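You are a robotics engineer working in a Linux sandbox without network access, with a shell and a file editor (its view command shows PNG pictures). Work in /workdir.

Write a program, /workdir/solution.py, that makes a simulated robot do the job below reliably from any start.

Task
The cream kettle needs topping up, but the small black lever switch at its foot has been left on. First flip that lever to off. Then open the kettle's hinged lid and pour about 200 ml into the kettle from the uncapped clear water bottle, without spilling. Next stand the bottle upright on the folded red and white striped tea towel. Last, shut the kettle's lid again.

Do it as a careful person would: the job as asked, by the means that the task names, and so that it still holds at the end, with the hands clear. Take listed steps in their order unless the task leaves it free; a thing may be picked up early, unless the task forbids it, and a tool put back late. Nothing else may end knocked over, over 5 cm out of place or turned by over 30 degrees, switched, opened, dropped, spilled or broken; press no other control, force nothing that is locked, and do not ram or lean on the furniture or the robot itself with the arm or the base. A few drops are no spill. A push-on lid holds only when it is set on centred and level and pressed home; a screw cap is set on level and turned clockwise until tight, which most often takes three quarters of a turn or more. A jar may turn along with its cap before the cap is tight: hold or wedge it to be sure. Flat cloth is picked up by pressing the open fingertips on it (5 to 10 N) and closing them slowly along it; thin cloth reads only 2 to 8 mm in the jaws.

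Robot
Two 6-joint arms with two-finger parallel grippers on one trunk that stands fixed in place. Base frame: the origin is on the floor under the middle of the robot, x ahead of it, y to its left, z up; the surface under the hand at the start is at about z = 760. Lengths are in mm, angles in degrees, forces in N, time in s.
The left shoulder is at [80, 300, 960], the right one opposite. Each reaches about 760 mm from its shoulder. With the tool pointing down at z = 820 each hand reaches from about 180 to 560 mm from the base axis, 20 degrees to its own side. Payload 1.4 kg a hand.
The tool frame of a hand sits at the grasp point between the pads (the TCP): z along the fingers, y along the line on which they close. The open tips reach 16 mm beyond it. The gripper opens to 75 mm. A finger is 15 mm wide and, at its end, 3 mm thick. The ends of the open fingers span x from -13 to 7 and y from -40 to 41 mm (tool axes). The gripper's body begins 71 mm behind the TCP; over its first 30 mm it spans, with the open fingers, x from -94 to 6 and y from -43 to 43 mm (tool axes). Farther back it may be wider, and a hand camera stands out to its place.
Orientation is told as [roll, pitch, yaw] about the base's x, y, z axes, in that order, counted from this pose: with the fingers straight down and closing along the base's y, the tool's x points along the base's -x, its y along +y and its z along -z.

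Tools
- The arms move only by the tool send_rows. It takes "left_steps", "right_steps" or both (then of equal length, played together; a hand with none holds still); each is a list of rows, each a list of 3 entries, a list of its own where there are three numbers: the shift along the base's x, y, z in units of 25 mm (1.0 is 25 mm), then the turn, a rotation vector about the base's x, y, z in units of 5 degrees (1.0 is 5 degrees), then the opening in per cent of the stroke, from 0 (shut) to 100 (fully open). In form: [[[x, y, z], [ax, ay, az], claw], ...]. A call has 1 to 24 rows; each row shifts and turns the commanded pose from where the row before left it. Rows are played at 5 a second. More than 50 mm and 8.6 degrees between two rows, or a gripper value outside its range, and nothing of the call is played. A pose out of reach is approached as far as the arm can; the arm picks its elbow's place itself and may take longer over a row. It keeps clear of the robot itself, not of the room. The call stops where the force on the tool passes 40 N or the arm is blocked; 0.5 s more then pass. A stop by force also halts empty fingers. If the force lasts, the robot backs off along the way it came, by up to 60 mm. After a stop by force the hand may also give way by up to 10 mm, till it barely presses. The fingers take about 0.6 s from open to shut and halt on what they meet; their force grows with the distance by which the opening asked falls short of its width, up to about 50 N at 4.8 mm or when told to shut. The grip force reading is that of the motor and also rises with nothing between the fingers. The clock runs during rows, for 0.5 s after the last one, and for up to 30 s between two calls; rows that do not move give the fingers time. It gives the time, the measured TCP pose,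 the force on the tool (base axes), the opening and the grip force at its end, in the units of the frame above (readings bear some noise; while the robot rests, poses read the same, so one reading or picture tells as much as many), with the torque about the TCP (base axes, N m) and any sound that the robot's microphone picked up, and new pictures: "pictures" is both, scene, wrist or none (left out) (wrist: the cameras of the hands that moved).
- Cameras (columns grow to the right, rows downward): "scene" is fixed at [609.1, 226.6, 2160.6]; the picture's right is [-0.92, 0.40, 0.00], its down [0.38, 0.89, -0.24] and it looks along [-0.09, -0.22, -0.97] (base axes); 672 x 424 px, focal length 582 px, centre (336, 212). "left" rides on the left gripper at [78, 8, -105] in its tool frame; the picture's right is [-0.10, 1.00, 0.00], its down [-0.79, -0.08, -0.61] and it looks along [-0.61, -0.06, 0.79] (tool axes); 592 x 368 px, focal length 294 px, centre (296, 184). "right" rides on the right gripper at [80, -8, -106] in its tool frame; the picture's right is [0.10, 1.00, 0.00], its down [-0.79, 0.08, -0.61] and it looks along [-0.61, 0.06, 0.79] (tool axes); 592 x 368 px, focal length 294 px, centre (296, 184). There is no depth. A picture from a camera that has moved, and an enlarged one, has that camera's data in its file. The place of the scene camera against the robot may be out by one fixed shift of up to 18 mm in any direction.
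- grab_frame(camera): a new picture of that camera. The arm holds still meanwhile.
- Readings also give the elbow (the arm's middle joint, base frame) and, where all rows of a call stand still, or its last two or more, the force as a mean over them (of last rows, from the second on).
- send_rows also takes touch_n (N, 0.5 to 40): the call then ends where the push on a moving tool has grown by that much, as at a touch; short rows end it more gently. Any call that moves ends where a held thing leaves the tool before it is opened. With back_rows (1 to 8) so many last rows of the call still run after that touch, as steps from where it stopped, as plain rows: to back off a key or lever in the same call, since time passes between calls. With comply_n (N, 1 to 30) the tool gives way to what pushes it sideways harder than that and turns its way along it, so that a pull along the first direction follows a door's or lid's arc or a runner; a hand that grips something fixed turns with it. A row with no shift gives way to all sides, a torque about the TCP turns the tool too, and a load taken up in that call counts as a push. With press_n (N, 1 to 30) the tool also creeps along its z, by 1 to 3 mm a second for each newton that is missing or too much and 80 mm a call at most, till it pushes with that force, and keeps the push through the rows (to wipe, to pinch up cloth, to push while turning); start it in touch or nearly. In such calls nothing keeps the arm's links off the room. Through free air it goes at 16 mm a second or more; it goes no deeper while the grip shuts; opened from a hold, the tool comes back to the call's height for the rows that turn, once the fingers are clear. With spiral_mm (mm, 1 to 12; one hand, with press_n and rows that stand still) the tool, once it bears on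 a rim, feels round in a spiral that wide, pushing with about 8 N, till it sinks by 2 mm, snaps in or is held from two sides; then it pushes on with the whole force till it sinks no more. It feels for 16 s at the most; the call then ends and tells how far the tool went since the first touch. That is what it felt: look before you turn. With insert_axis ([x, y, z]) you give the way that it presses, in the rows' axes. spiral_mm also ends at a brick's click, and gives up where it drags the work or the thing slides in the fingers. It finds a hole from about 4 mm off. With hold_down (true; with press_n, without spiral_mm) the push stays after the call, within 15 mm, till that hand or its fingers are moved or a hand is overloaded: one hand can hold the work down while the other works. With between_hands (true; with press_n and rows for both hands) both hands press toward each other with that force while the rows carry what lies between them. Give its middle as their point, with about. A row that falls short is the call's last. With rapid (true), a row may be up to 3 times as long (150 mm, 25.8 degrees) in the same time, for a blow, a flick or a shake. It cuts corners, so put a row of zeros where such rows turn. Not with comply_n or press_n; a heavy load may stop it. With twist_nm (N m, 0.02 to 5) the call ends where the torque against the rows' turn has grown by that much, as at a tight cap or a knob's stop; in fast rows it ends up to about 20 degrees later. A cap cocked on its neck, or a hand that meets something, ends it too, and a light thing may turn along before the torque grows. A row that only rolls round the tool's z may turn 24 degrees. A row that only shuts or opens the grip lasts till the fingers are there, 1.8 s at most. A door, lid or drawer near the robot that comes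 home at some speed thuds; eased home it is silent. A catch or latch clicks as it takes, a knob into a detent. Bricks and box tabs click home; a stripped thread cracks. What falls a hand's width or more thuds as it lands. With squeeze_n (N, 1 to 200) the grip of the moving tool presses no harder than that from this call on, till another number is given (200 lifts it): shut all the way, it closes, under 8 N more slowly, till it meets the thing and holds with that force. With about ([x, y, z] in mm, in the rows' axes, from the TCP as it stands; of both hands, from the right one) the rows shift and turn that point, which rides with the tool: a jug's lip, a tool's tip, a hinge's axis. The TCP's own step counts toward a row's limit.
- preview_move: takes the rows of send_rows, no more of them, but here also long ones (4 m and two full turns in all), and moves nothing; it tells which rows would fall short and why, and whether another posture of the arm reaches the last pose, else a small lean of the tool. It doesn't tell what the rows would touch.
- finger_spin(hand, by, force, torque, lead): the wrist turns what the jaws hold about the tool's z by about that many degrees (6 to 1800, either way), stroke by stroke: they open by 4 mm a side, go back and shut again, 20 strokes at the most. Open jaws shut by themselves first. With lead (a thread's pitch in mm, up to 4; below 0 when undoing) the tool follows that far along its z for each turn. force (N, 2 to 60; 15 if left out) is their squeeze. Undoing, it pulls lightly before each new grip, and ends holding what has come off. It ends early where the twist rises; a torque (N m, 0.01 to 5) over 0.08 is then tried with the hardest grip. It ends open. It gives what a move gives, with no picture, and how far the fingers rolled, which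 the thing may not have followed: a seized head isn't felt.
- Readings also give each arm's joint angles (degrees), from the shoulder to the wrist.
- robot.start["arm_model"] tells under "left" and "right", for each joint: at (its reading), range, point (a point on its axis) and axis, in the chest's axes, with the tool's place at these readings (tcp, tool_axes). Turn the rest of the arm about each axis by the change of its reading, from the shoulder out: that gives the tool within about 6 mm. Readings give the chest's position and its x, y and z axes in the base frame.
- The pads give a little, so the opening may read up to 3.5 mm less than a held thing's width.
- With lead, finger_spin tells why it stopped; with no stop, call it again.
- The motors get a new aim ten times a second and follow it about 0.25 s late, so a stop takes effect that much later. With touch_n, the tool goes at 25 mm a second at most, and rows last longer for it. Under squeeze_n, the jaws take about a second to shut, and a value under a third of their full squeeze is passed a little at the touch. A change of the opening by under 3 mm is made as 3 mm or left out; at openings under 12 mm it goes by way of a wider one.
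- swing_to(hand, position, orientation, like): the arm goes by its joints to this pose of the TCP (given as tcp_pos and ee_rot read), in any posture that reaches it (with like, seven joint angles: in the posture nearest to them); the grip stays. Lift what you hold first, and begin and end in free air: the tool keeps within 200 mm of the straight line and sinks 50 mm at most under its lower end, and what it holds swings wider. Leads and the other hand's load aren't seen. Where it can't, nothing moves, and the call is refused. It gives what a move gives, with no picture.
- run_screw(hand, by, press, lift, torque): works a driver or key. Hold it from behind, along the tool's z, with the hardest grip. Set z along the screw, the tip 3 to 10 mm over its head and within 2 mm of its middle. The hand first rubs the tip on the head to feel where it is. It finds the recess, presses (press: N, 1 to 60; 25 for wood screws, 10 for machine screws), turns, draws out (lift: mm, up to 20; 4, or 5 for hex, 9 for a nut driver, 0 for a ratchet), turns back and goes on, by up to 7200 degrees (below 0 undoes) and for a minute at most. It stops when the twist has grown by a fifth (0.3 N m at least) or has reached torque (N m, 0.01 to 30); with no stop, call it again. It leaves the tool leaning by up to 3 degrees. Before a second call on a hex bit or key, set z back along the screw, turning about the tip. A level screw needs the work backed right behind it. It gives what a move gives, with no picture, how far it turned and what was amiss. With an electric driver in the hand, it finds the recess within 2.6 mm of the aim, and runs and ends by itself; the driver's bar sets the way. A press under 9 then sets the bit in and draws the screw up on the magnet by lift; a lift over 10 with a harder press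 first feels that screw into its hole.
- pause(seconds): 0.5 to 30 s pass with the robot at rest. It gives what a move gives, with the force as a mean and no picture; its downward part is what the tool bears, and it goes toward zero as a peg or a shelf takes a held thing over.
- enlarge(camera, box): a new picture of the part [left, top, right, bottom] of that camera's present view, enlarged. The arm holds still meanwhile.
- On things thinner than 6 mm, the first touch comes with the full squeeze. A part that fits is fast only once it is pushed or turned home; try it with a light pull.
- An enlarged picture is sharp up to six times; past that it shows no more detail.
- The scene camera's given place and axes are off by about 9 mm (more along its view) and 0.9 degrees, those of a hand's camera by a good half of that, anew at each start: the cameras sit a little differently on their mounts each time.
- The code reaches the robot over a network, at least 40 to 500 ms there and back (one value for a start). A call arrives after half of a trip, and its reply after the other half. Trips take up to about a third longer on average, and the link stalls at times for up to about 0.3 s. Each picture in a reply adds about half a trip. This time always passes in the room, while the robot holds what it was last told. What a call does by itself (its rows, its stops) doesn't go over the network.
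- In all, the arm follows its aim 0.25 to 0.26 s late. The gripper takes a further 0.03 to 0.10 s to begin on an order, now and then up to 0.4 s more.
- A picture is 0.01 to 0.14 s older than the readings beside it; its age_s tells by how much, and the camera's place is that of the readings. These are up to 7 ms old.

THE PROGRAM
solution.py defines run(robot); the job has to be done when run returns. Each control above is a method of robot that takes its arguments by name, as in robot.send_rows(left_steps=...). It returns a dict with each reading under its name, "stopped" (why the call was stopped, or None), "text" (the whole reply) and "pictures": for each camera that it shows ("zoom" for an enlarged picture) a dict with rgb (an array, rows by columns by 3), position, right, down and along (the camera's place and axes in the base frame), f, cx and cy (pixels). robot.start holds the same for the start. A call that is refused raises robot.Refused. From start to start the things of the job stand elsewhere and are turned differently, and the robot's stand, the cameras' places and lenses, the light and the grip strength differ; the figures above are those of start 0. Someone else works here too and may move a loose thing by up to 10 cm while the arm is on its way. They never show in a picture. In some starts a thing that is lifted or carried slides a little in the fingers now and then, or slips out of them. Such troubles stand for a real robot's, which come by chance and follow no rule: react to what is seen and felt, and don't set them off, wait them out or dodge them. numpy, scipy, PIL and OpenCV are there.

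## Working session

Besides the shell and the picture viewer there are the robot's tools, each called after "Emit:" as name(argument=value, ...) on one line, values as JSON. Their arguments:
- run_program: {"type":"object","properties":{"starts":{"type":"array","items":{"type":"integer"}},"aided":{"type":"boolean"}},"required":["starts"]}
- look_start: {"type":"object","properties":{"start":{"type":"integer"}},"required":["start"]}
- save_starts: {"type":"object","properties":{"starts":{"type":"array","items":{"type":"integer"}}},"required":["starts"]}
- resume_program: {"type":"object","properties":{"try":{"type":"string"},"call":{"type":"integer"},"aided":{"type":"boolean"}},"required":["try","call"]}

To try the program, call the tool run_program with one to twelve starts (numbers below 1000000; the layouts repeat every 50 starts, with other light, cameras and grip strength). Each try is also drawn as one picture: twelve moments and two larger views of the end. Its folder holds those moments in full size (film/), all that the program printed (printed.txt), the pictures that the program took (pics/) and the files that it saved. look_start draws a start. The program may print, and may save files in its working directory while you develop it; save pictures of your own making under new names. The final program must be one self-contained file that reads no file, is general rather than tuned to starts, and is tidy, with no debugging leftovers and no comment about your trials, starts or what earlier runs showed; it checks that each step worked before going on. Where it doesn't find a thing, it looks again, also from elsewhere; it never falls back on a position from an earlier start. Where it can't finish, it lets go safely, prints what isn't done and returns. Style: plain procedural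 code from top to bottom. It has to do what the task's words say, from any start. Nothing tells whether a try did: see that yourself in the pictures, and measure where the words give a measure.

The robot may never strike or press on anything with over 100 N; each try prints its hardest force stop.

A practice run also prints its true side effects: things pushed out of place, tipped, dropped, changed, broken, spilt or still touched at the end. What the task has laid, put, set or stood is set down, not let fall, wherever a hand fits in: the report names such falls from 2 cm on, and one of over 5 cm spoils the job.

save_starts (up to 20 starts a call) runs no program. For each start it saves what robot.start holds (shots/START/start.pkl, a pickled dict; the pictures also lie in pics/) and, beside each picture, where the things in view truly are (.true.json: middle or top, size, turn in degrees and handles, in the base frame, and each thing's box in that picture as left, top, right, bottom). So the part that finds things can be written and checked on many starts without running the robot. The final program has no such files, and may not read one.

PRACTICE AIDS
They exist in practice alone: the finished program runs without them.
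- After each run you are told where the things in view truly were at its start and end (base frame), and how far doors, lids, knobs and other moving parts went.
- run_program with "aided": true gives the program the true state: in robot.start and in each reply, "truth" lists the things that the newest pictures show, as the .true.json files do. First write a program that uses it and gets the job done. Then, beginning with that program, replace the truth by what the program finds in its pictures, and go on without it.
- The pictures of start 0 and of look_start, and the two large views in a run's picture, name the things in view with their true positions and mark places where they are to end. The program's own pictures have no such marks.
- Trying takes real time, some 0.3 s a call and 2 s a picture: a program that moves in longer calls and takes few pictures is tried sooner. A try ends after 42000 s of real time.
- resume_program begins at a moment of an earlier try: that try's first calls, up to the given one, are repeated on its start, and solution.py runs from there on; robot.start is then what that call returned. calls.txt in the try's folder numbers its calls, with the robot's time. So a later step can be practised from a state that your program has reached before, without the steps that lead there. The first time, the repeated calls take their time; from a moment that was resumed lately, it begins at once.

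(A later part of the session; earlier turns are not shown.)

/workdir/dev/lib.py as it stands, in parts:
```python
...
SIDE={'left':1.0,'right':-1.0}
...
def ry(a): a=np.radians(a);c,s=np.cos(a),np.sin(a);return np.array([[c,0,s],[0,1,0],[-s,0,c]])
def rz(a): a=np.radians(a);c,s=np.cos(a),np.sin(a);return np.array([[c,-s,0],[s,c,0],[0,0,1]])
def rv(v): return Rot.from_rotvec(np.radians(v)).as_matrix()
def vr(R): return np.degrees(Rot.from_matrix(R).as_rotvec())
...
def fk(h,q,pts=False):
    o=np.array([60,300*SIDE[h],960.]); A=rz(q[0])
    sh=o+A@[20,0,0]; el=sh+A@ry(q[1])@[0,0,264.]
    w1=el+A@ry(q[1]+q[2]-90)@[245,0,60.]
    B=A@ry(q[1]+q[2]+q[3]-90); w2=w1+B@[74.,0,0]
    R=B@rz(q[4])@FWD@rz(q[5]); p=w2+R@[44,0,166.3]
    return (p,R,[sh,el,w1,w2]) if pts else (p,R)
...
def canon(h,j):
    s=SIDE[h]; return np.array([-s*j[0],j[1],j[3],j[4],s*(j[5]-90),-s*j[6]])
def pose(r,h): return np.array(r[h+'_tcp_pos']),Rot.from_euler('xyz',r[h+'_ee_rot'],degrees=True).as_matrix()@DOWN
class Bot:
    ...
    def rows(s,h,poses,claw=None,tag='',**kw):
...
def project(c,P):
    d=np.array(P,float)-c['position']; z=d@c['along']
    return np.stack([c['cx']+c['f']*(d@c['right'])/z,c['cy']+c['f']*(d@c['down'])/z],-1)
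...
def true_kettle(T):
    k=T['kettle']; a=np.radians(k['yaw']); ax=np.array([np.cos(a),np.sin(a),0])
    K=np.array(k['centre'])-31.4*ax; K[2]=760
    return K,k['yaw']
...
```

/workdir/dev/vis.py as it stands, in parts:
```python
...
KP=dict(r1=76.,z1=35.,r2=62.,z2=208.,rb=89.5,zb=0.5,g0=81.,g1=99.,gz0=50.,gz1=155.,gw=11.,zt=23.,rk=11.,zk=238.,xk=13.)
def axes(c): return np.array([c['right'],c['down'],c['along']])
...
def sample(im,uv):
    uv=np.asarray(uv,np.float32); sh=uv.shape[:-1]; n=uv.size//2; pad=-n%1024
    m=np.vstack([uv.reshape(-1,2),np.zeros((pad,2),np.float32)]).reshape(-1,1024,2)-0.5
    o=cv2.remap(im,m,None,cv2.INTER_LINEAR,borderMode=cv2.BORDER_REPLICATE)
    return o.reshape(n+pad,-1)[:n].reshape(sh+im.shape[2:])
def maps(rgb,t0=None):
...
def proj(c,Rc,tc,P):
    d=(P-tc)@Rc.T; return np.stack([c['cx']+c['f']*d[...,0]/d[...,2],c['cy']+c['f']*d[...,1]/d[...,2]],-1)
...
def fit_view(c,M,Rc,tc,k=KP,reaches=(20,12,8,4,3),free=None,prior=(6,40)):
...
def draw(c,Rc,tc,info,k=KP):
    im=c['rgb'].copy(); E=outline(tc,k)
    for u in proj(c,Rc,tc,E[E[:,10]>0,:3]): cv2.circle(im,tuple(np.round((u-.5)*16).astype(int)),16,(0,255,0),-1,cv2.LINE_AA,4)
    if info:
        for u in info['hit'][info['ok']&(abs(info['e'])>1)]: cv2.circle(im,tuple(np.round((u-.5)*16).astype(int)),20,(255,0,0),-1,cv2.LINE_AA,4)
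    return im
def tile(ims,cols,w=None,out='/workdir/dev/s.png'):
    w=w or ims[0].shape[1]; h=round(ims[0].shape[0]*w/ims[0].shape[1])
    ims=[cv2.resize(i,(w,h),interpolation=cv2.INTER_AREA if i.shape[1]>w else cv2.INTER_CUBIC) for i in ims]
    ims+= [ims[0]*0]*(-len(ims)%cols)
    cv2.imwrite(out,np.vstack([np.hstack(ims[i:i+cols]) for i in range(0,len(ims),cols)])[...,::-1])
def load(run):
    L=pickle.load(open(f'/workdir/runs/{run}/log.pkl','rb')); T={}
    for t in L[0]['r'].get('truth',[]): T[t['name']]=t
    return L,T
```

View /workdir/dev/s.png

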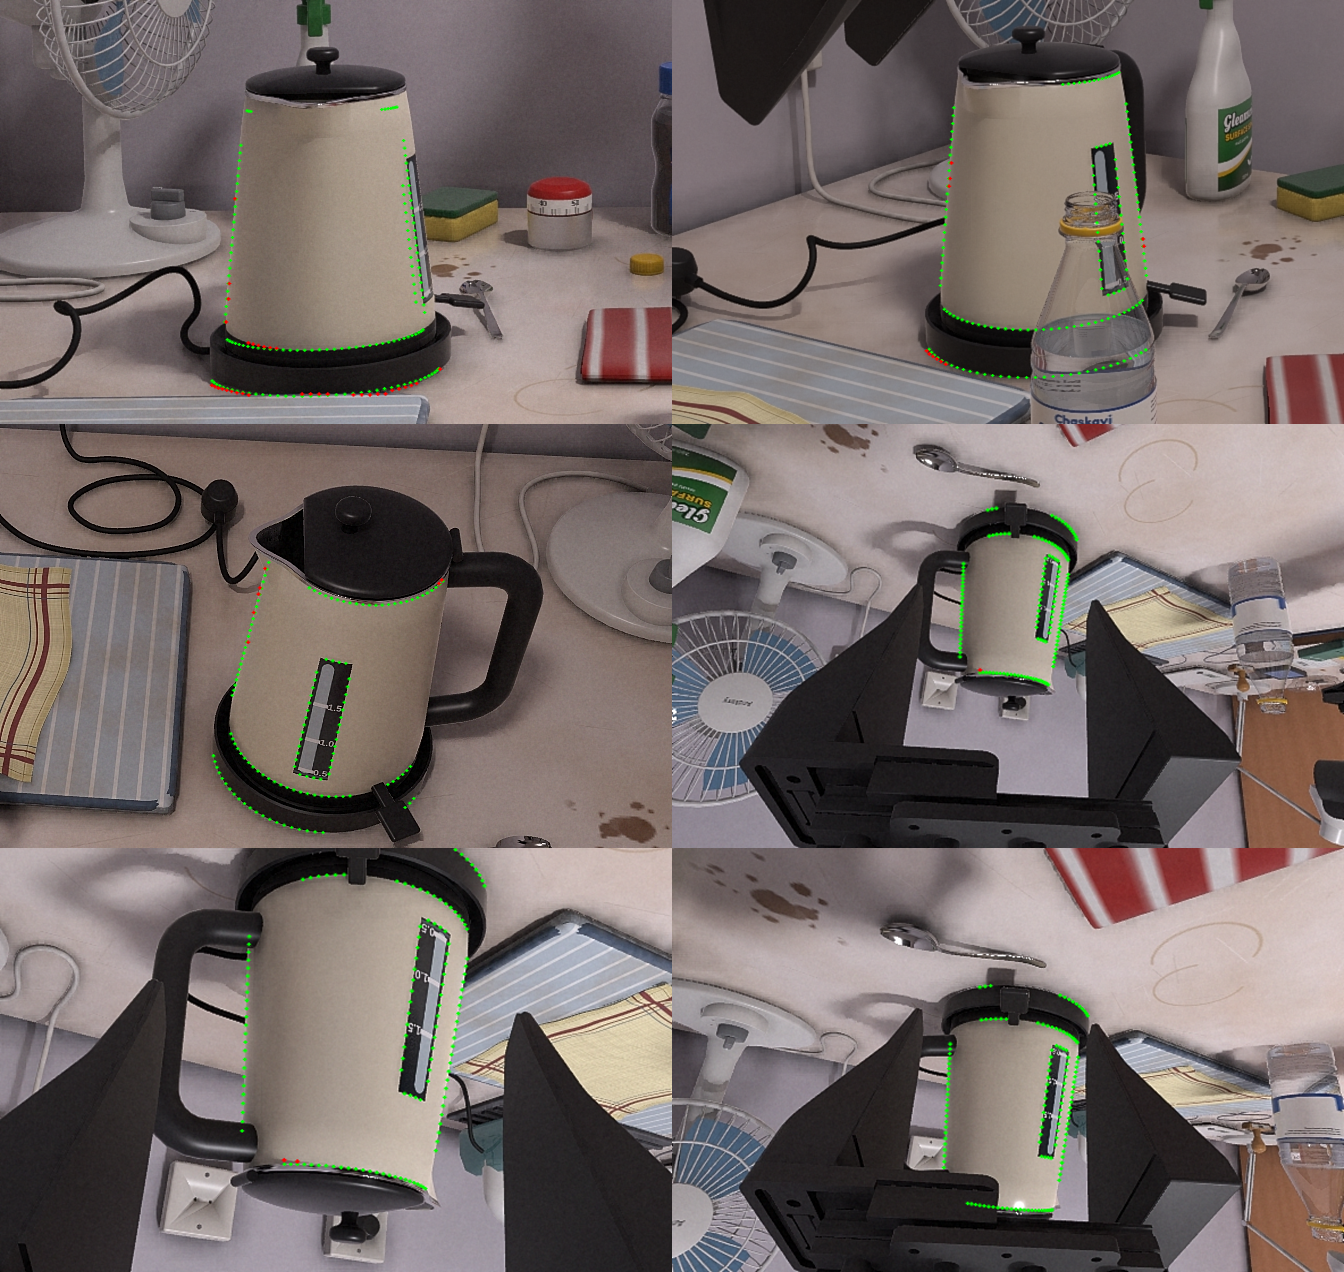

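```bash
cd /workdir/dev; cat > t.py <<'E'
from vis import *
import os
res={h:[] for h in SIDE}; mounts={h:[] for h in SIDE}
for s in sorted(int(x) for x in os.listdir('../shots')):
    d=pickle.load(open(f'../shots/{s}/start.pkl','rb'))
    for h in SIDE:
        c=d['pictures'][h]; p,R=pose(d,h); g=cv2.GaussianBlur(c['rgb'].astype(np.float32).mean(2),(0,0),.6)
        mounts[h].append(np.r_[R.T@(c['position']-p),(axes(c)@R).ravel()])
        tips=[]
        for sg in (-1,1):
            u,v=project(c,p+R@[7,sg*39,16]).astype(int)
            w=g[v-35:v+45,u-30:u+30]; top=np.median(w[:8]); 
            if top<110: break
            m=(w<(top+45)/2).astype(np.uint8); n,lab=cv2.connectedComponents(m); 
            l=np.bincount(lab[-1][lab[-1]>0],minlength=2).argmax(); ys,xs=np.nonzero(lab==l)
            if ys.min()<3 or (ys<ys.min()+6).sum()>60: break
            tips.append([u-30+xs[ys<ys.min()+3].mean()+.5,v-35+ys.min()])
        if len(tips)==2: res[h].append(np.r_[s,np.ravel(tips)])
np.set_printoptions(precision=4)
for h in SIDE:
    m=np.array(mounts[h]); print(h,'mount',m.mean(0),'\n sd',m.std(0))
    a=np.array(res[h]); mu=a[:,1:].mean(0); print(len(a),mu,a[:,1:].std(0),'nearest',a[np.argsort(np.linalg.norm(a[:,1:]-mu,axis=1))[:2]])
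    M=m.mean(0); A=M[3:].reshape(3,3); rays=[np.r_[(mu[i]-296)/294.2,(mu[i+1]-184)/294.2,1]@A for i in (0,2)]
    for z in (14,16,18): print([ (M[:3]+r*(z-M[2])/r[2]).round(1) for r in rays])
E
python3 t.py
```

```text
left mount [  78.3091    7.6216 -105.8696   -0.0972    0.9953    0.0001   -0.7869   -0.0768   -0.6122   -0.6093   -0.0596    0.7907] 
 sd [0.3464 0.1851 0.4467 0.0011 0.0001 0.0011 0.0007 0.001  0.0009 0.0009 0.001  0.0007]
17 [214.2132 158.3529 376.4171 146.1176] [12.2969  7.4986  8.8445  5.9792] nearest [[ 82.     213.875  161.     373.0882 149.    ]
 [ 17.     209.4375 157.     374.0882 142.    ]]
[array([  5.4, -39.2,  14. ]), array([ 4.6, 38.3, 14. ])]
[array([  4.1, -40. ,  16. ]), array([ 3.4, 38.8, 16. ])]
[array([  2.9, -40.8,  18. ]), array([ 2.2, 39.3, 18. ])]
right mount [  79.8894   -8.3827 -106.0397    0.0977    0.9952    0.0001   -0.7869    0.0773   -0.6122   -0.6093    0.0597    0.7907] 
 sd [0.2059 0.1568 0.2032 0.0011 0.0001 0.001  0.0008 0.0011 0.001  0.001  0.001  0.0008]
36 [214.6968 143.1389 379.549  158.1944] [9.5548 7.6127 7.599  6.8873] nearest [[ 42.     216.     144.     376.5    157.    ]
 [ 11.     215.3889 143.     375.3889 158.    ]]
[array([  7.7, -39.4,  14. ]), array([ 7. , 39.3, 14. ])]
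[array([  6.4, -39.9,  16. ]), array([ 5.8, 40.1, 16. ])]
[array([  5.2, -40.4,  18. ]), array([ 4.6, 40.9, 18. ])]
```

```bash
cd /workdir/dev; cat > t.py <<'E'
from vis import *
np.set_printoptions(precision=1)
d=pickle.load(open(f'../shots/42/start.pkl','rb')); h='right'
c=d['pictures'][h]; p,R=pose(d,h); A=axes(c)@R; o=R.T@(c['position']-p)
ray=lambda u,v:np.array([(u-296)/294.2,(v-184)/294.2,1])@A
def mount(tips):
    r=least_squares(lambda o:(proj(c,A,o,np.array([[6,-39.5,16],[6,39.5,16.]]))-tips).ravel(),[80,-8,-106.]); return r.x,r.fun
o,f=mount(np.array([[216,144],[376.5,157]])); print(o,f)
g=cv2.GaussianBlur(c['rgb'].astype(np.float32).mean(2),(0,0),.6); m=g<100
for sg,u0,v0 in((-1,216,144),(1,376,157)):
    u=u0
    for v in [v0+k for k in (2,5,10,20,30,40,50,60,80)]:
        while not m[v,u]: u+=sg
        a=u;b=u
        while m[v,a-1] and a>1:a-=1
        while m[v,b] and b<591:b+=1
        inner,outer=(b,a) if sg<0 else (a,b)
        r=ray(inner,v+.5); r2=ray(outer,v+.5); print(v,inner,outer,o+r*(sg*37.5-o[1])/r[1],o+r2*(6-o[0])/r2[0]); u=(a+b)//2
im=cv2.resize((255*(c['rgb']/255.)**.5).astype(np.uint8)[120:],None,fx=2,fy=2,interpolation=cv2.INTER_CUBIC)
for P in [(6,-85,-58),(6,85,-58),(6,-37.5,-58),(6,37.5,-58),(-40,0,-58),(-94,0,-71),(6,0,-71),(-50,37.5,-30),(-50,-37.5,-30)]:
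    u=proj(c,A,o,np.array(P,float)); u=(int(u[0]*2),int(u[1]*2-240)); cv2.circle(im,u,3,(0,255,0),-1); cv2.putText(im,str(P),u,0,.4,(255,255,0))
tile([im],1)
E
python3 t.py
```

```text
[  81.    -8.1 -107.9] [ 0.  -0.2 -0.   0.2]
146 220 211 [  5.1 -37.5  15.3] [  6.  -41.2  13.2]
149 221 209 [  2.4 -37.5  16.9] [  6.  -41.5  10.4]
154 221 205 [ -0.  -37.5  16.2] [  6.  -42.3   5.9]
164 222 196 [ -6.4 -37.5  16.8] [  6.  -44.1  -2.5]
174 221 133 [-10.1 -37.5  13.2] [  6.  -66.2 -12.8]
184 220 130 [-13.8 -37.5   9.6] [  6.  -64.6 -19.1]
194 219 129 [-17.4 -37.5   6.1] [  6.  -62.5 -24.8]
204 218 129 [-21.1 -37.5   2.5] [  6.  -60.2 -30. ]
224 237 114 [-86.7 -37.5  52.5] [  6.  -60.7 -39.9]
159 373 380 [ 5.5 37.5 14.3] [ 6.  40.9 14.1]
162 372 382 [ 3.7 37.5 14.4] [ 6.  41.2 11.5]
167 371 386 [ 1.1 37.5 13.7] [ 6.  42.2  7.3]
177 369 393 [-4.  37.5 12.2] [ 6.  43.5 -0.5]
187 369 400 [-7.3 37.5  8.1] [ 6.  44.7 -7.6]
197 368 409 [-11.5  37.5   5.3] [  6.   46.8 -14.1]
207 368 420 [-14.7  37.5   1.3] [  6.   49.5 -20. ]
217 368 431 [-17.8  37.5  -2.6] [  6.   52.  -25.5]
237 360 452 [-34.1  37.5  -1.2] [  6.   56.2 -35.4]
```

View /workdir/dev/s.png

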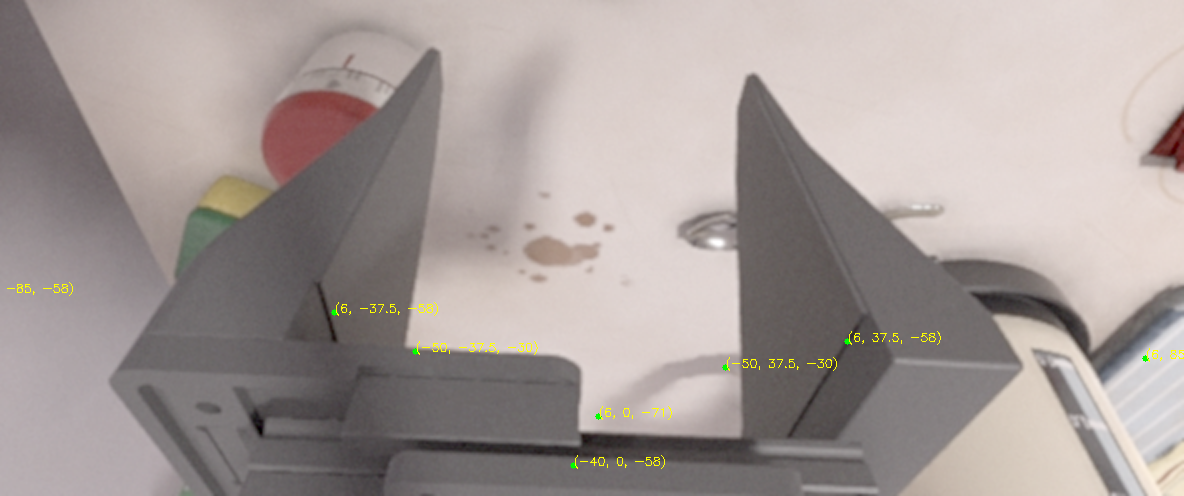

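```bash
cd /workdir/dev; cat >> vis.py <<'E'
KP.update(r1=78.6,z1=32.4,r2=60.1,z2=208.,g0=73.4,g1=93.4,gz0=49.8,gz1=159.9,gw=-0.5)
def ortho(A): U,_,V=np.linalg.svd(A); return U@V
def finger(sg,gap):
    return np.array([(x,sg*(gap/2+y),z) for x,y,z in [(6,0,16),(-7,0,16),(-21,0,2),(-50,0,-30),(-70,0,-58),(6,30,-66),(6,19,-36),(6,9.5,-14),(6,6.3,-1),(6,3.2,15)]],float)
def hand_mask(c,A,o,gap,grow):
    m=np.zeros(c['rgb'].shape[:2],np.uint8)
    for sg in(-1,1):
        cv2.fillConvexPoly(m,cv2.convexHull(np.round(proj(c,A,o,finger(sg,gap))).astype(np.int32)),1)
    w=gap/2+30
    cv2.fillConvexPoly(m,np.round(proj(c,A,o,np.array([(6,-w,-59),(6,w,-59),(-94,w+30,-100),(-94,-w-30,-100.)]))).astype(np.int32),1)
    return (cv2.distanceTransform(1-m,cv2.DIST_L2,3)>grow*c['f']/294).astype(np.float32)
def find_mount(c,lum,A,o,gap):
    tips=[];P=[];Q=[]
    for sg in(-1,1):
        P.append([6,sg*(gap/2+2),16.]); u=proj(c,A,o,np.array(P[-1]))
        poly=proj(c,A,o,finger(sg,gap))-u+[14,9]
        t=np.full((36*8,28*8),255,np.uint8); cv2.fillPoly(t,[np.round(poly*8-.5).astype(np.int32)],0)
        t=cv2.GaussianBlur(cv2.resize(t,(28,36),interpolation=cv2.INTER_AREA).astype(np.float32),(0,0),.7)
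        x,y=np.round(u-[14+40,9+32]).astype(int); w=lum[y:y+36+64,x:x+28+80]
        w=np.minimum(w,2.6*np.percentile(w,8)+10)
        s=cv2.matchTemplate(w,t,cv2.TM_CCOEFF_NORMED); j,i=np.unravel_index(s[1:-1,1:-1].argmax(),s[1:-1,1:-1].shape); i+=1;j+=1
        sub=lambda a,b,c_:0.5*(a-c_)/min(a-2*b+c_,-1e-6)
        tips.append([x+i+sub(*s[j,i-1:i+2])+14,y+j+sub(*s[j-1:j+2,i])+9]); Q.append(s[j,i])
    r=least_squares(lambda z:(proj(c,A,z,np.array(P))-tips).ravel(),o)
    return r.x,min(Q),abs(r.fun).max()
def krad(z): return 78.6-(z-32.4)*0.1053
def kettle_scores(c,M,free,Rc,tc,C):
    """C: candidate foot centres"""
    pts=[(krad(z),a,z,0) for z in(42,80,120,160,198) for a in(-62,-35,-12,12,35,62)]
    pts+=[(r,a,z,1) for r,z in((89,12),(80,27)) for a in(-60,-36,-12,12,36,60)]+[(r,a,z,1) for r,a,z in((35,-80,220),(35,80,220),(45,0,218),(0,0,223))]
    pts+=[(krad(z)+13,a,z,2) for z in(55,90,125,160) for a in(-85,85)]
    pts=np.array(pts,float); a=np.radians(pts[:,1])[None]+np.arctan2(tc[1]-C[:,1],tc[0]-C[:,0])[:,None]
    P=C[:,None]+np.stack([pts[:,0]*np.cos(a),pts[:,0]*np.sin(a),pts[:,2]+0*a],-1)
    d=(P-tc)@Rc.T; z=np.maximum(d[...,2],1); uv=np.stack([c['cx']+c['f']*d[...,0]/z,c['cy']+c['f']*d[...,1]/z],-1)
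    H,W=free.shape; st=cv2.GaussianBlur(np.dstack([M['cream'],M['dark'],free]),(0,0),c['f']/200)
    S=sample(st,np.clip(uv,-5,2000)); vis=S[...,2]*(uv[...,0]>0)*(uv[...,1]>0)*(uv[...,0]<W)*(uv[...,1]<H)*(d[...,2]>60)
    k=pts[:,3]
    return ((S[...,0]-.4)*vis)[:,k==0].mean(1)+0.8*((S[...,1]-.4)*vis)[:,k==1].mean(1)+0.6*((.3-S[...,0])*vis)[:,k==2].mean(1)
def kettle_heading(c,M,free,Rc,tc,C,heads):
    pts=[(krad(z),a,z) for z in range(58,156,12) for a in(77,83,90)]+[(krad(z)+3,180,z) for z in(50,55,60,190,195,200)]+[(80,120,36),(84,120,38)]
    side=[(krad(z),a,z) for z in range(58,156,12) for a in(66,101)]
    pts=np.array(pts+side,float); w=np.r_[np.ones(len(pts)-len(side)),-np.ones(len(side))*1.3]
    a=np.radians(pts[:,1][None]+heads[:,None]); u=np.stack([np.cos(a),np.sin(a),0*a],-1); P=C+u*pts[:,0,None]+np.outer(pts[:,2],[0,0,1])
    v=tc-P; vis=np.clip(((u+[0,0,.1])*v).sum(-1)/np.linalg.norm(v,axis=-1)*4-.8,0,1)
    S=sample(np.dstack([M['cream'],free]),proj(c,Rc,tc,P))
    return ((1-S[...,0]-.2*(w>0))*S[...,1]*vis*w).sum(1)
def locate_kettle(c,M,free,Rc,tc,xs,ys,zs,heads,tilts=(-5,0,5)):
    C=np.stack(np.meshgrid(xs,ys,zs),-1).reshape(-1,3).astype(float); best=(-9,)
    for t in tilts:
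        R=rz(t)@Rc; s=kettle_scores(c,M,free,R,tc,C); i=s.argmax()
        if s[i]>best[0]: best=(s[i],C[i],t)
    g=np.arange(-18,19,6); C=best[1]+np.stack(np.meshgrid(g,g,g),-1).reshape(-1,3)
    for t in best[2]+np.array([-2.5,0,2.5]):
        R=rz(t)@Rc; s=kettle_scores(c,M,free,R,tc,C); i=s.argmax()
        if s[i]>best[0]: best=(s[i],C[i],t)
    R=rz(best[2])@Rc; hs=kettle_heading(c,M,free,R,tc,best[1],heads); A=rz(heads[hs.argmax()])
    return best[0],hs.max(),R@A,A.T@(tc-best[1])
E
cat > kfit.py <<'E'
from vis import *
import time
np.set_printoptions(precision=1)
ALL={}; ims=[]
for s in (0,9,13,19):
    L,T=load(f'008_start{s}'); K,yaw=true_kettle(T)
    for h in SIDE:
        E=[e for e in L if h in e['r'].get('pictures',{}) and e['tag'] in('start','look','cal')]
        c=E[0]['r']['pictures'][h]; p,R=pose(E[0]['state'],h); A=ortho(axes(c)@R); o=R.T@(c['position']-p)
        lum=np.max([e['r']['pictures'][h]['rgb'].astype(np.float32).mean(2) for e in E[:4]],0)
        o2,q,f=find_mount(c,lum,A,o,E[0]['state'][h+'_finger_gap']); t0=maps(c['rgb'])['t0']
        print(s,h,'mount',o2-o,round(q,2),round(f,2),'t0',np.array([maps(e['r']['pictures'][h]['rgb'])['t0'] for e in E[:6]])*100)
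        free=hand_mask(c,A,o2,75,5); rows=[]
        for e in E[1:]:
            c=e['r']['pictures'][h]; M=maps(c['rgb'],t0); p,R=pose(e['state'],h); Rc,tc=A@R.T,p+R@o2
            sc,hs,Rk,tk=locate_kettle(c,M,free,Rc,tc,np.arange(400,850,20),np.arange(-300,600,20),[720,760,800],np.arange(0,360,3.))
            Rk,tk,info=fit_view(c,M,Rk,tk,reaches=(10,6,4,3),free=free)
            B=rz(yaw+180); Rw,tw=Rk@B.T,K+B@tk; Rt=Rw.T@A; pt=tw-Rt@o2
            n=0 if info is None else int((info['ok']&(abs(info['e'])<.7)).sum())
            rows.append(dict(q=canon(h,e['state'][h+'_joint angles']),p=p,R=R,pt=pt,Rt=Rt,n=n,info=info,c={k:v for k,v in c.items() if k!='rgb'},A=A,o=o2,K=K,B=B))
            if s in(0,): print('   ',round(sc,2),round(hs,1),n,'q',rows[-1]['q'].round(),'dp',pt-p,'dR tool',vr(R.T@Rt))
            if n<60: ims.append(draw(c,Rk,tk,info))
        print('  n',[r['n'] for r in rows])
        ALL[s,h]=rows
pickle.dump(ALL,open('all.pkl','wb'))
if ims: tile(ims[:9],3,444)
E
time python3 kfit.py
```

```text
0 left mount [ 9.8  1.  -9.8] 0.94 0.34 t0 [-1.3 -1.4 -1.5  0.8 -0.  -0. ]
    0.51 7.5 73 q [-25.  -5.  90.  85.  -0.   0.] dp [-44.2  -9.3  16.1] dR tool [  1.   -0.1 -11.1]
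    0.77 13.9 77 q [-28.  -8. 107.  13. -30. -82.] dp [-17.  -24.7  -7.7] dR tool [ 0.5 -4.5 -8. ]
    0.99 18.4 129 q [  1.  31.  63.  65. -56. -24.] dp [-20.3 -15.4   8.6] dR tool [  0.6  -3.7 -11. ]
    0.85 19.1 114 q [  4. -11. 120.  46. -62. -74.] dp [-27.7 -23.9   0.3] dR tool [ 4.9 -1.7 -9.4]
    0.98 20.0 117 q [-13.  -1.  83.  45. -32. -64.] dp [-29.6 -20.9  -3.3] dR tool [  1.1  -4.2 -10. ]
    0.78 14.9 98 q [-15. -13. 106.  27. -44. -76.] dp [-28.4 -26.8  -5.7] dR tool [ 1.6 -4.9 -8.4]
    0.93 19.1 119 q [-15.  -4.  86.  40. -30. -90.] dp [-31.8 -18.3  -3.7] dR tool [ 3.  -3.7 -9.4]
    1.0 19.9 124 q [-33.  -5.  68.  81.  22. -12.] dp [-40.2 -38.   -8.7] dR tool [ -2.8   0.5 -12.4]
    0.5 12.5 60 q [-10.  19.  55.  59. -61. -64.] dp [-12.  -22.4  11.2] dR tool [  0.9  -3.7 -10.2]
    0.71 18.6 104 q [ -1.   7.  91.  40. -23.  47.] dp [-38.2 -19.6   7. ] dR tool [ -2.7   1.8 -10.9]
    0.92 19.0 117 q [-16.  -5.  91.  55. -23. -98.] dp [-28.3 -19.   -7.1] dR tool [  3.7  -2.  -10.9]
    0.99 17.2 118 q [-23.  24.  61.  44.   6.  56.] dp [-25.7 -15.7  -4.3] dR tool [ -0.8   4.1 -10.6]
    0.98 17.8 116 q [-23.  24.  60.  43.   7.  62.] dp [-25.1 -14.3  -5.6] dR tool [ -0.3   4.1 -10.4]
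  n [73, 77, 129, 114, 117, 98, 119, 124, 60, 104, 117, 118, 116]
0 right mount [ 0.4  1.1 -4.1] 0.95 0.04 t0 [ 0.9  0.6  0.6  0.7 -0.3  0.4]
    0.44 15.0 72 q [25. -5. 90. 85.  0. -0.] dp [ 22.5 -35.2   9.3] dR tool [ 1.   0.9 -6.2]
    0.61 10.7 56 q [ 26.  23.  59.  54. -15. -81.] dp [ -3.7 -11.3  -1. ] dR tool [ 2.  -2.3 -4.1]
    0.7 16.0 51 q [ 20.  21.  59.  63. -17. -68.] dp [  4.9 -15.4  -0.4] dR tool [ 2.2 -3.  -5.1]
    0.74 15.9 89 q [ 50.   2.  87.  67. -53. -57.] dp [ 14.  -20.1  -2.1] dR tool [ 3.6 -2.6 -3.5]
    0.76 15.5 68 q [  7.   5.  64.  80.   5. -75.] dp [ 15.6 -27.6  -3.5] dR tool [ 0.9 -1.4 -6.1]
    0.77 16.9 103 q [ 2.  3. 68. 77. 44. 79.] dp [ 13.4 -27.7 -13.8] dR tool [ 3.   2.2 -4.8]
    0.73 15.8 96 q [ 2.  3. 68. 77. 46. 85.] dp [ 13.6 -26.1 -14.2] dR tool [ 3.1  1.8 -4.4]
    0.83 17.2 98 q [ 20. -10.  94.  57.  -8.  -2.] dp [ 22.7 -24.1   8.7] dR tool [-1.7  0.5 -5.4]
    0.53 16.4 72 q [-8. -7. 68. 68. 55. 74.] dp [ 25.4 -28.3  -4. ] dR tool [ 2.6  3.7 -2.6]
    0.72 17.5 77 q [ 2.  9. 63. 73. 26. 26.] dp [ 13. -26.  -8.] dR tool [-1.1  1.8 -5. ]
    0.63 3.7 58 q [ 27. -18.  90.  62. -36. -55.] dp [  5.1 -28.5  -4.2] dR tool [ 2.3 -3.5 -1.8]
    0.77 16.9 99 q [14. -9. 98. 52. -7.  8.] dp [ 19.5 -23.1   9.1] dR tool [-1.6  0.4 -5.6]
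    0.71 15.4 63 q [ 16.  -4.  67.  74.  -4. -96.] dp [  9.  -35.2  -2. ] dR tool [ 2.8 -2.4 -4.7]
  n [72, 56, 51, 89, 68, 103, 96, 98, 72, 77, 58, 99, 63]
9 left mount [ 5.5 -2.9 -0.8] 0.95 0.41 t0 [4.3 4.8 5.1 5.6 4.3 5.1]
  n [76, 132, 115, 122, 131, 118, 121, 115, 118, 98, 112, 130, 131, 128, 113]
9 right mount [ 7.1 -2.   1.5] 0.94 0.01 t0 [-1.2 -0.4 -1.1 -1.3 -1.  -1.1]
  n [103, 43, 46, 90, 47, 93, 71, 62, 67, 61, 73, 72, 53, 87]
13 left mount [-0.1  1.7 -1.8] 0.97 0.14 t0 [2.4 2.4 2.6 4.3 3.7 2.2]
  n [21, 122, 91, 98, 135, 122, 132, 41, 60, 86, 97, 86, 56, 84, 115]
13 right mount [-3.2 -4.5 -0.8] 0.96 0.69 t0 [ 3.   3.6  3.   3.   1.7 -3.3]
  n [75, 86, 43, 30, 59, 61, 79, 55, 71, 26, 29, 81, 76, 79, 76, 78]
19 left mount [ 0.2 -1.9 -1.5] 0.96 0.02 t0 [-0.4  0.2  1.   1.6  0.5 12.6]
  n [94, 109, 116, 128, 133, 102, 115, 88, 116, 124, 102, 94]
19 right mount [-3.8 -0.2  2.5] 0.97 0.31 t0 [-0.8  0.3 -1.   0.1 -0.1 -7.1]
  n [96, 43, 63, 80, 33, 70, 95, 29, 38, 102, 76, 65, 66, 66, 100]
real	0m9.059s
user	0m8.746s
sys	0m0.709s
```

```bash
cd /workdir/dev; sed -i 's/g0=73.4,g1=93.4/g0=80.,g1=100./; s/for a in(77,83,90)/for a in(83,90,97)/; s/for a in(66,101)/for a in(72,108)/' vis.py; sed -i 's/if s in(0,): print/if s in(): print/' kfit.py; python3 kfit.py > /dev/null; cat > efit.py <<'E'
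from vis import *
np.set_printoptions(precision=1)
ALL=pickle.load(open('all.pkl','rb'))
def grav(h,q):
    p,R,(sh,el,w1,w2)=fk(h,q,True); A=rz(q[0]); B=A@ry(q[1]+q[2]+q[3]-90)
    ax=[np.array([0,0,1.]),A[:,1],A[:,1],A[:,1],B[:,2],R[:,2]]; pv=[sh,sh,el,w1,w2,w2]
    ms=[(1.3,(sh+el)/2,1),(1.0,(el+w1)/2,2),(.45,w2,3),(.4,w2+R[:,2]*20,4),(.75,w2+R@[15,0,80],5)]
    return np.array([sum(m*ax[j]@np.cross(c-pv[j],[0,0,-9.81e-3]) for m,c,k in ms if k>=j) for j in range(6)])
def model(h,q,x,mode):
    g=grav(h,q); dq=x[:6].copy()
    if 'g' in mode: dq+=x[9:15]*g
    if 'b' in mode: dq+=x[15:21]*np.tanh(g/0.05)
    p,R=fk(h,q+dq); return p,R
for (s,h),rows in ALL.items():
    rows=[r for r in rows if r['n']>=70]
    for mode in ('','g','gb'):
        def res(x,rep=False):
            out=[]
            for r in rows:
                p,R=model(h,r['q'],x,mode); Rc=rv(x[6:9])@r['A']@R.T; tc=p+R@r['o']; f=r['info']; ok=f['ok']&(abs(f['e'])<1)
                e=((proj(r['c'],Rc@r['B'],r['B'].T@(tc-r['K']),f['E'][ok,:3])-f['hit'][ok])*f['n'][ok]).sum(1); out.append(e)
            if rep: return np.array([np.sqrt((e**2).mean()) for e in out])
            return np.r_[np.concatenate(out)/5,x[:6]/3,x[6:9]/.5,x[9:15]/1,x[15:]/1]
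        x=least_squares(res,np.zeros(21)).x
        print(s,h[0],mode.ljust(2),'off',x[:6],'cam',x[6:9],'flex',x[10:15] if mode else '','bl',x[16:] if 'b' in mode else '','rms',res(x,True))
E
time python3 efit.py
```

```text
0 l    off [ 0.8  0.8 -0.8  1.2 -1.6 -7.2] cam [ 0.1 -0.2  0.4] flex  bl  rms [3.  2.4 2.  1.9 2.4 2.  2.3 2.6 1.3 2.9 1.8 1.5]
0 l g  off [ 1.1 -2.6  1.7  0.1 -2.  -7.3] cam [-0.2 -0.3  0.2] flex [ 0.1 -0.   0.3  1.1 -0.3] bl  rms [2.  2.5 1.7 1.6 2.1 1.9 2.1 2.2 1.2 2.7 1.5 1.3]
0 l gb off [ 1.1 -2.3  1.4  0.2 -2.  -7.2] cam [-0.1 -0.4  0.2] flex [ 0.1 -0.   0.3  0.8 -0.1] bl [-0.3  0.2  0.   0.1 -0.4] rms [2.  2.5 1.7 1.6 2.  1.9 2.1 2.2 1.2 2.7 1.5 1.3]
0 r    off [ 1.  -0.5 -1.1  1.4 -2.7 -2.9] cam [ 0.3  0.4 -0.2] flex  bl  rms [2.4 2.1 2.  2.7 3.1 3.1]
0 r g  off [ 1.1  3.3  3.9  2.  -2.9 -3.9] cam [ 0.3  0.3 -0.2] flex [-0.4 -1.2 -0.1 -0.3  0. ] bl  rms [2.4 2.1 2.  2.5 2.8 2.8]
0 r gb off [ 1.   2.9  3.6  1.8 -2.7 -3.8] cam [ 0.3  0.4 -0.2] flex [-0.4 -1.2 -0.1 -0.6  0. ] bl [0.3 0.4 0.2 0.1 0.1] rms [2.3 2.1 2.  2.5 2.8 2.7]
9 l    off [-0.1 -0.9  1.7 -1.3 -0.8  2.6] cam [0.  0.2 0.1] flex  bl  rms [2.5 2.4 3.1 2.5 2.4 3.3 3.4 1.3 2.2 2.2 3.8 2.9 2.7 1.7 1.6]
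9 l g  off [-0.3 -2.   2.7 -2.1 -0.5  2.3] cam [-0.   0.3  0. ] flex [ 0.1 -0.   0.4  0.1  0.4] bl  rms [2.4 2.4 3.  2.4 2.4 3.3 3.4 1.3 2.  2.1 3.6 2.9 2.7 1.7 1.6]
9 l gb off [-0.4 -1.4  2.2 -1.8 -0.4  2. ] cam [ 0.1  0.4 -0.1] flex [ 0.1 -0.1  0.5  0.5  0.1] bl [-0.2  0.2 -0.2 -0.2  0.3] rms [2.5 2.3 2.7 2.4 2.3 3.3 3.4 1.3 2.  2.1 3.6 2.8 2.7 1.9 1.6]
9 r    off [-2.4 -2.8  2.6  1.6  2.8  1.7] cam [-0.7  0.6  0.1] flex  bl  rms [3.3 4.3 4.2 4.3 4.6]
9 r g  off [-2.5 -2.5 -2.4  1.2  3.4  0.7] cam [0.1 1.5 0.3] flex [ 0.2  1.  -0.8 -3.1 -0.2] bl  rms [3.3 3.8 4.  3.8 3.7]
9 r gb off [-2.2 -1.2 -2.5  0.2  3.   0.3] cam [0.7 1.8 0.3] flex [ 0.1  1.2 -0.9  0.2 -0. ] bl [-0.1 -0.3  0.  -2.3 -0.4] rms [3.2 3.4 3.8 3.6 3.5]
13 l    off [-0.2  0.3  1.5  1.8  2.5 -1.8] cam [-0.   0.2 -1.1] flex  bl  rms [3.8 1.7 1.2 2.7 3.1 3.3 1.3 1.6 1.3 3.5 3.4]
13 l g  off [-0.2  1.1  1.   1.5  2.5 -1.1] cam [-0.1 -0.1 -0.6] flex [ 0.  -0.1  1.   0.3  0.6] bl  rms [3.5 1.2 1.1 2.7 3.1 3.3 0.8 1.4 1.4 3.  3. ]
13 l gb off [-0.1  0.6  1.9  1.2  2.4 -1.4] cam [-0.1  0.1 -0.7] flex [-0.  -0.2  0.9  1.3  0.1] bl [ 0.1  0.2  0.1 -0.2  0.6] rms [3.4 1.2 1.1 2.7 3.2 3.3 0.8 1.1 1.1 3.  2.9]
13 r    off [ 0.4 -3.2  3.9 -0.2 -1.8 -1.5] cam [0.1 0.4 0.1] flex  bl  rms [3.6 3.3 3.8 3.1 4.9 3.8]
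13 r g  off [ 0.2 -1.1  0.1 -0.2 -1.7 -2. ] cam [ 0.   0.4 -0.1] flex [-0.1  0.4  0.4 -0.4  0.1] bl  rms [3.5 3.  3.9 3.1 4.7 3.4]
13 r gb off [ 0.1 -0.9  0.1 -0.2 -1.5 -2. ] cam [-0.   0.4 -0. ] flex [-0.1  0.4  0.5 -0.6 -0. ] bl [-0.1  0.  -0.   0.1  0.3] rms [3.5 2.9 3.9 3.1 4.6 3.6]
19 l    off [-0.2 -1.9  1.6  0.5  1.4  0.8] cam [-0.1  0.3  0.2] flex  bl  rms [3.  2.4 3.1 2.7 2.9 1.8 3.2 2.3 3.7 1.  2.7]
19 l g  off [-0.2 -2.9  1.5  0.2  1.3  0.8] cam [-0.2  0.2  0.1] flex [ 0.1  0.1  0.   0.4 -0.4] bl  rms [2.7 2.5 3.1 2.7 3.  1.8 3.2 2.3 3.6 1.1 2.7]
19 l gb off [-0.1 -3.1  1.6 -0.   1.2  1.1] cam [-0.2  0.2  0.1] flex [ 0.1  0.1 -0.1  0.1  0. ] bl [-0.3  0.2  0.2  0.1 -0.5] rms [2.5 2.6 3.2 2.7 2.9 1.8 3.2 2.4 3.6 1.1 2.7]
19 r    off [ 0.2 -2.6  3.9 -4.7  0.3 -3.1] cam [1.1 0.2 0.1] flex  bl  rms [3.1 3.6 2.7 2.5 2.5]
19 r g  off [ 0.1 -1.2 -0.8 -4.4  0.6 -3.5] cam [0.8 0.5 0.2] flex [ 0.   0.6  0.8  0.6 -0.1] bl  rms [2.8 3.3 2.4 2.5 2.5]
19 r gb off [ 0.  -0.9 -1.3 -4.1  0.6 -3.9] cam [0.7 0.7 0.4] flex [-0.   0.7  0.9 -0.7  0. ] bl [-0.1 -0.1 -0.5  0.6  0.2] rms [2.7 3.2 2.3 2.4 2.5]
real	0m12.628s
user	0m20.861s
sys	0m0.024s
```

```bash
cd /workdir/dev; sed -i "s/e=((proj(r\['c'\],Rc@r\['B'\],r\['B'\].T@(tc-r\['K'\])/B=r['B']@rz(x[21]); e=((proj(r['c'],Rc@B,B.T@(tc-r['K'])/; s/x\[15:\]\/1/x[15:21]\/1/; s/np.zeros(21)/np.zeros(22)/; s/x\[16:\] if/x[16:21] if/; s/'rms',/'yaw',x[21:],'rms',/" efit.py; python3 efit.py
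```

```text
0 l    off [ 0.9  0.5 -0.2  0.9 -1.5 -7. ] cam [ 0.3 -0.2  0.5] flex  bl  yaw [-11.] rms [2.3 1.1 1.  1.7 0.9 1.  1.  1.2 0.6 1.3 1.  0.6]
0 l g  off [ 1.1 -2.   2.2 -0.3 -1.7 -7. ] cam [ 0.1 -0.3  0.3] flex [ 0.1 -0.1  0.4  0.6  0.2] bl  yaw [-10.5] rms [0.6 1.  0.5 0.9 0.6 1.1 0.8 0.7 0.5 1.4 0.4 0.4]
0 l gb off [ 1.2 -2.1  2.8 -0.6 -1.8 -7. ] cam [ 0.1 -0.4  0.4] flex [ 0.1 -0.2  0.4 -0.1 -0. ] bl [-0.2  0.3 -0.1  0.2 -0.2] yaw [-10.7] rms [0.5 1.  0.4 0.6 0.6 1.  0.8 0.5 0.6 1.2 0.4 0.4]
0 r    off [ 1.   0.3 -0.4 -0.2 -2.2 -0.8] cam [ 0.   0.1 -0.1] flex  bl  yaw [-11.2] rms [0.9 0.6 0.8 0.6 1.  1.2]
0 r g  off [ 1.   0.1  2.  -0.7 -2.2 -0.8] cam [-0.2  0.1 -0.1] flex [-0.  -0.3  0.1  0.5  0. ] bl  yaw [-11.1] rms [0.8 0.6 0.7 0.6 0.9 1. ]
0 r gb off [ 0.8 -0.1  1.8 -0.7 -2.  -0.8] cam [-0.2  0.1 -0. ] flex [-0.  -0.3  0.1  0.1  0. ] bl [-0.   0.2 -0.1  0.2  0.1] yaw [-11.1] rms [0.8 0.6 0.7 0.8 0.6 0.8]
9 l    off [ 0.3 -0.9  1.7 -1.1 -1.   3.6] cam [ 0.2 -0.2  0.3] flex  bl  yaw [-11.4] rms [1.3 0.8 1.3 0.3 0.5 1.  0.8 0.7 0.8 0.7 1.1 0.5 0.6 0.5 0.7]
9 l g  off [ 0.1 -1.8  3.2 -2.  -0.6  3.2] cam [ 0.3 -0.   0.2] flex [ 0.1 -0.1  0.3 -0.3  0.4] bl  yaw [-11.4] rms [0.5 0.7 1.1 0.5 0.4 0.8 0.7 0.7 0.6 0.5 0.7 0.6 0.6 0.6 0.7]
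9 l gb off [ 0.  -1.4  2.7 -1.8 -0.6  3. ] cam [0.3 0.  0.1] flex [ 0.1 -0.1  0.4 -0.1  0. ] bl [-0.2  0.3 -0.2 -0.1  0.3] yaw [-11.3] rms [0.4 0.7 1.  0.5 0.4 0.8 0.7 0.7 0.6 0.5 0.6 0.5 0.6 0.5 0.9]
9 r    off [-1.4 -1.2  1.1  2.   2.3  2.9] cam [-0.7  0.2  0.2] flex  bl  yaw [-13.3] rms [0.9 1.2 1.2 1.  1.9]
9 r g  off [-1.2 -1.9  1.5  1.7  2.2  2.6] cam [-0.2  0.4  0.2] flex [ 0.2  0.1 -0.6 -1.7 -0.2] bl  yaw [-13.] rms [0.8 1.1 0.8 0.7 1.3]
9 r gb off [-1.  -1.3  1.6  1.   1.7  2.4] cam [0.2 0.5 0.2] flex [ 0.2  0.1 -0.7  0.1 -0. ] bl [-0.1  0.2  0.1 -1.3 -0.4] yaw [-12.8] rms [0.6 0.9 0.6 0.6 0.9]
13 l    off [ 0.1 -0.2  1.8  2.   2.6 -0.8] cam [ 0.1 -0.2 -0.5] flex  bl  yaw [-10.7] rms [1.  1.4 0.9 1.  1.3 0.7 1.2 1.2 1.2 2.1 1.9]
13 l g  off [ 0.2  0.8  3.8  0.9  2.5 -0.1] cam [ 0.3 -0.4 -0.1] flex [-0.1 -0.4  0.8 -0.5  0.4] bl  yaw [-10.8] rms [1.  1.  1.  0.6 0.8 0.7 0.9 0.7 1.  1.2 1.2]
13 l gb off [ 0.3  0.7  3.7  0.9  2.4 -0.2] cam [ 0.3 -0.3 -0.2] flex [-0.1 -0.4  0.8 -0.5  0.2] bl [ 0.1  0.4  0.1 -0.   0.3] yaw [-10.8] rms [1.  1.  1.  0.6 0.8 0.7 0.9 0.8 0.9 1.2 1.1]
13 r    off [ 0.6 -1.9  3.  -0.2 -1.6 -0.6] cam [ 0.2 -0.   0.3] flex  bl  yaw [-11.8] rms [1.5 2.7 1.2 1.5 1.8 1.5]
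13 r g  off [ 0.3  1.3  2.1 -0.8 -1.4 -0.7] cam [ 0.6 -0.1  0. ] flex [-0.1 -0.1  0.9 -2.1 -0. ] bl  yaw [-12.7] rms [0.8 1.1 1.1 0.8 0.8 0.8]
13 r gb off [ 0.6  1.4  1.7 -0.7 -1.7 -0.6] cam [ 0.7 -0.1  0.1] flex [-0.1 -0.1  0.8 -1.1 -0. ] bl [ 0.2  0.2 -0.1 -0.3 -0.4] yaw [-12.9] rms [0.8 1.2 0.9 0.6 0.9 0.8]
19 l    off [-0.  -1.1  1.1  0.6  1.5  1.5] cam [ 0.  -0.   0.5] flex  bl  yaw [-10.6] rms [1.5 0.9 0.7 1.  0.9 0.6 1.2 0.9 1.4 1.4 1.2]
19 l g  off [-0.3 -2.   2.8 -0.3  1.9  1.2] cam [0.2 0.1 0.3] flex [ 0.1 -0.2  0.4 -0.7 -0.5] bl  yaw [-10.9] rms [1.1 0.7 0.6 0.9 0.7 1.  1.1 0.7 1.  1.1 1.2]
19 l gb off [-0.2 -2.2  2.6  0.4  2.   1.7] cam [0.2 0.1 0.3] flex [ 0.1 -0.1  0.3 -0.9  0. ] bl [-0.2  0.3 -0.8 -0.1 -0.8] yaw [-11.] rms [0.6 0.7 0.7 0.9 0.6 0.9 1.  0.8 0.9 1.  1.2]
19 r    off [ 0.9 -1.3  2.1 -3.8 -0.2 -1.6] cam [ 1.  -0.3  0.1] flex  bl  yaw [-11.] rms [1.1 1.  0.9 1.2 0.7]
19 r g  off [ 0.9 -1.7  1.6 -4.3 -0.  -1.7] cam [ 0.6 -0.2  0.2] flex [0.1 0.1 0.6 0.8 0.2] bl  yaw [-10.8] rms [0.8 0.9 0.8 0.8 0.8]
19 r gb off [ 0.7 -1.6  1.3 -3.9  0.2 -2. ] cam [ 0.6 -0.   0.3] flex [0.1 0.1 0.8 0.8 0.1] bl [-0.2  0.1 -0.4  0.   0.6] yaw [-10.9] rms [0.7 0.8 0.6 0.8 0.8]
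```

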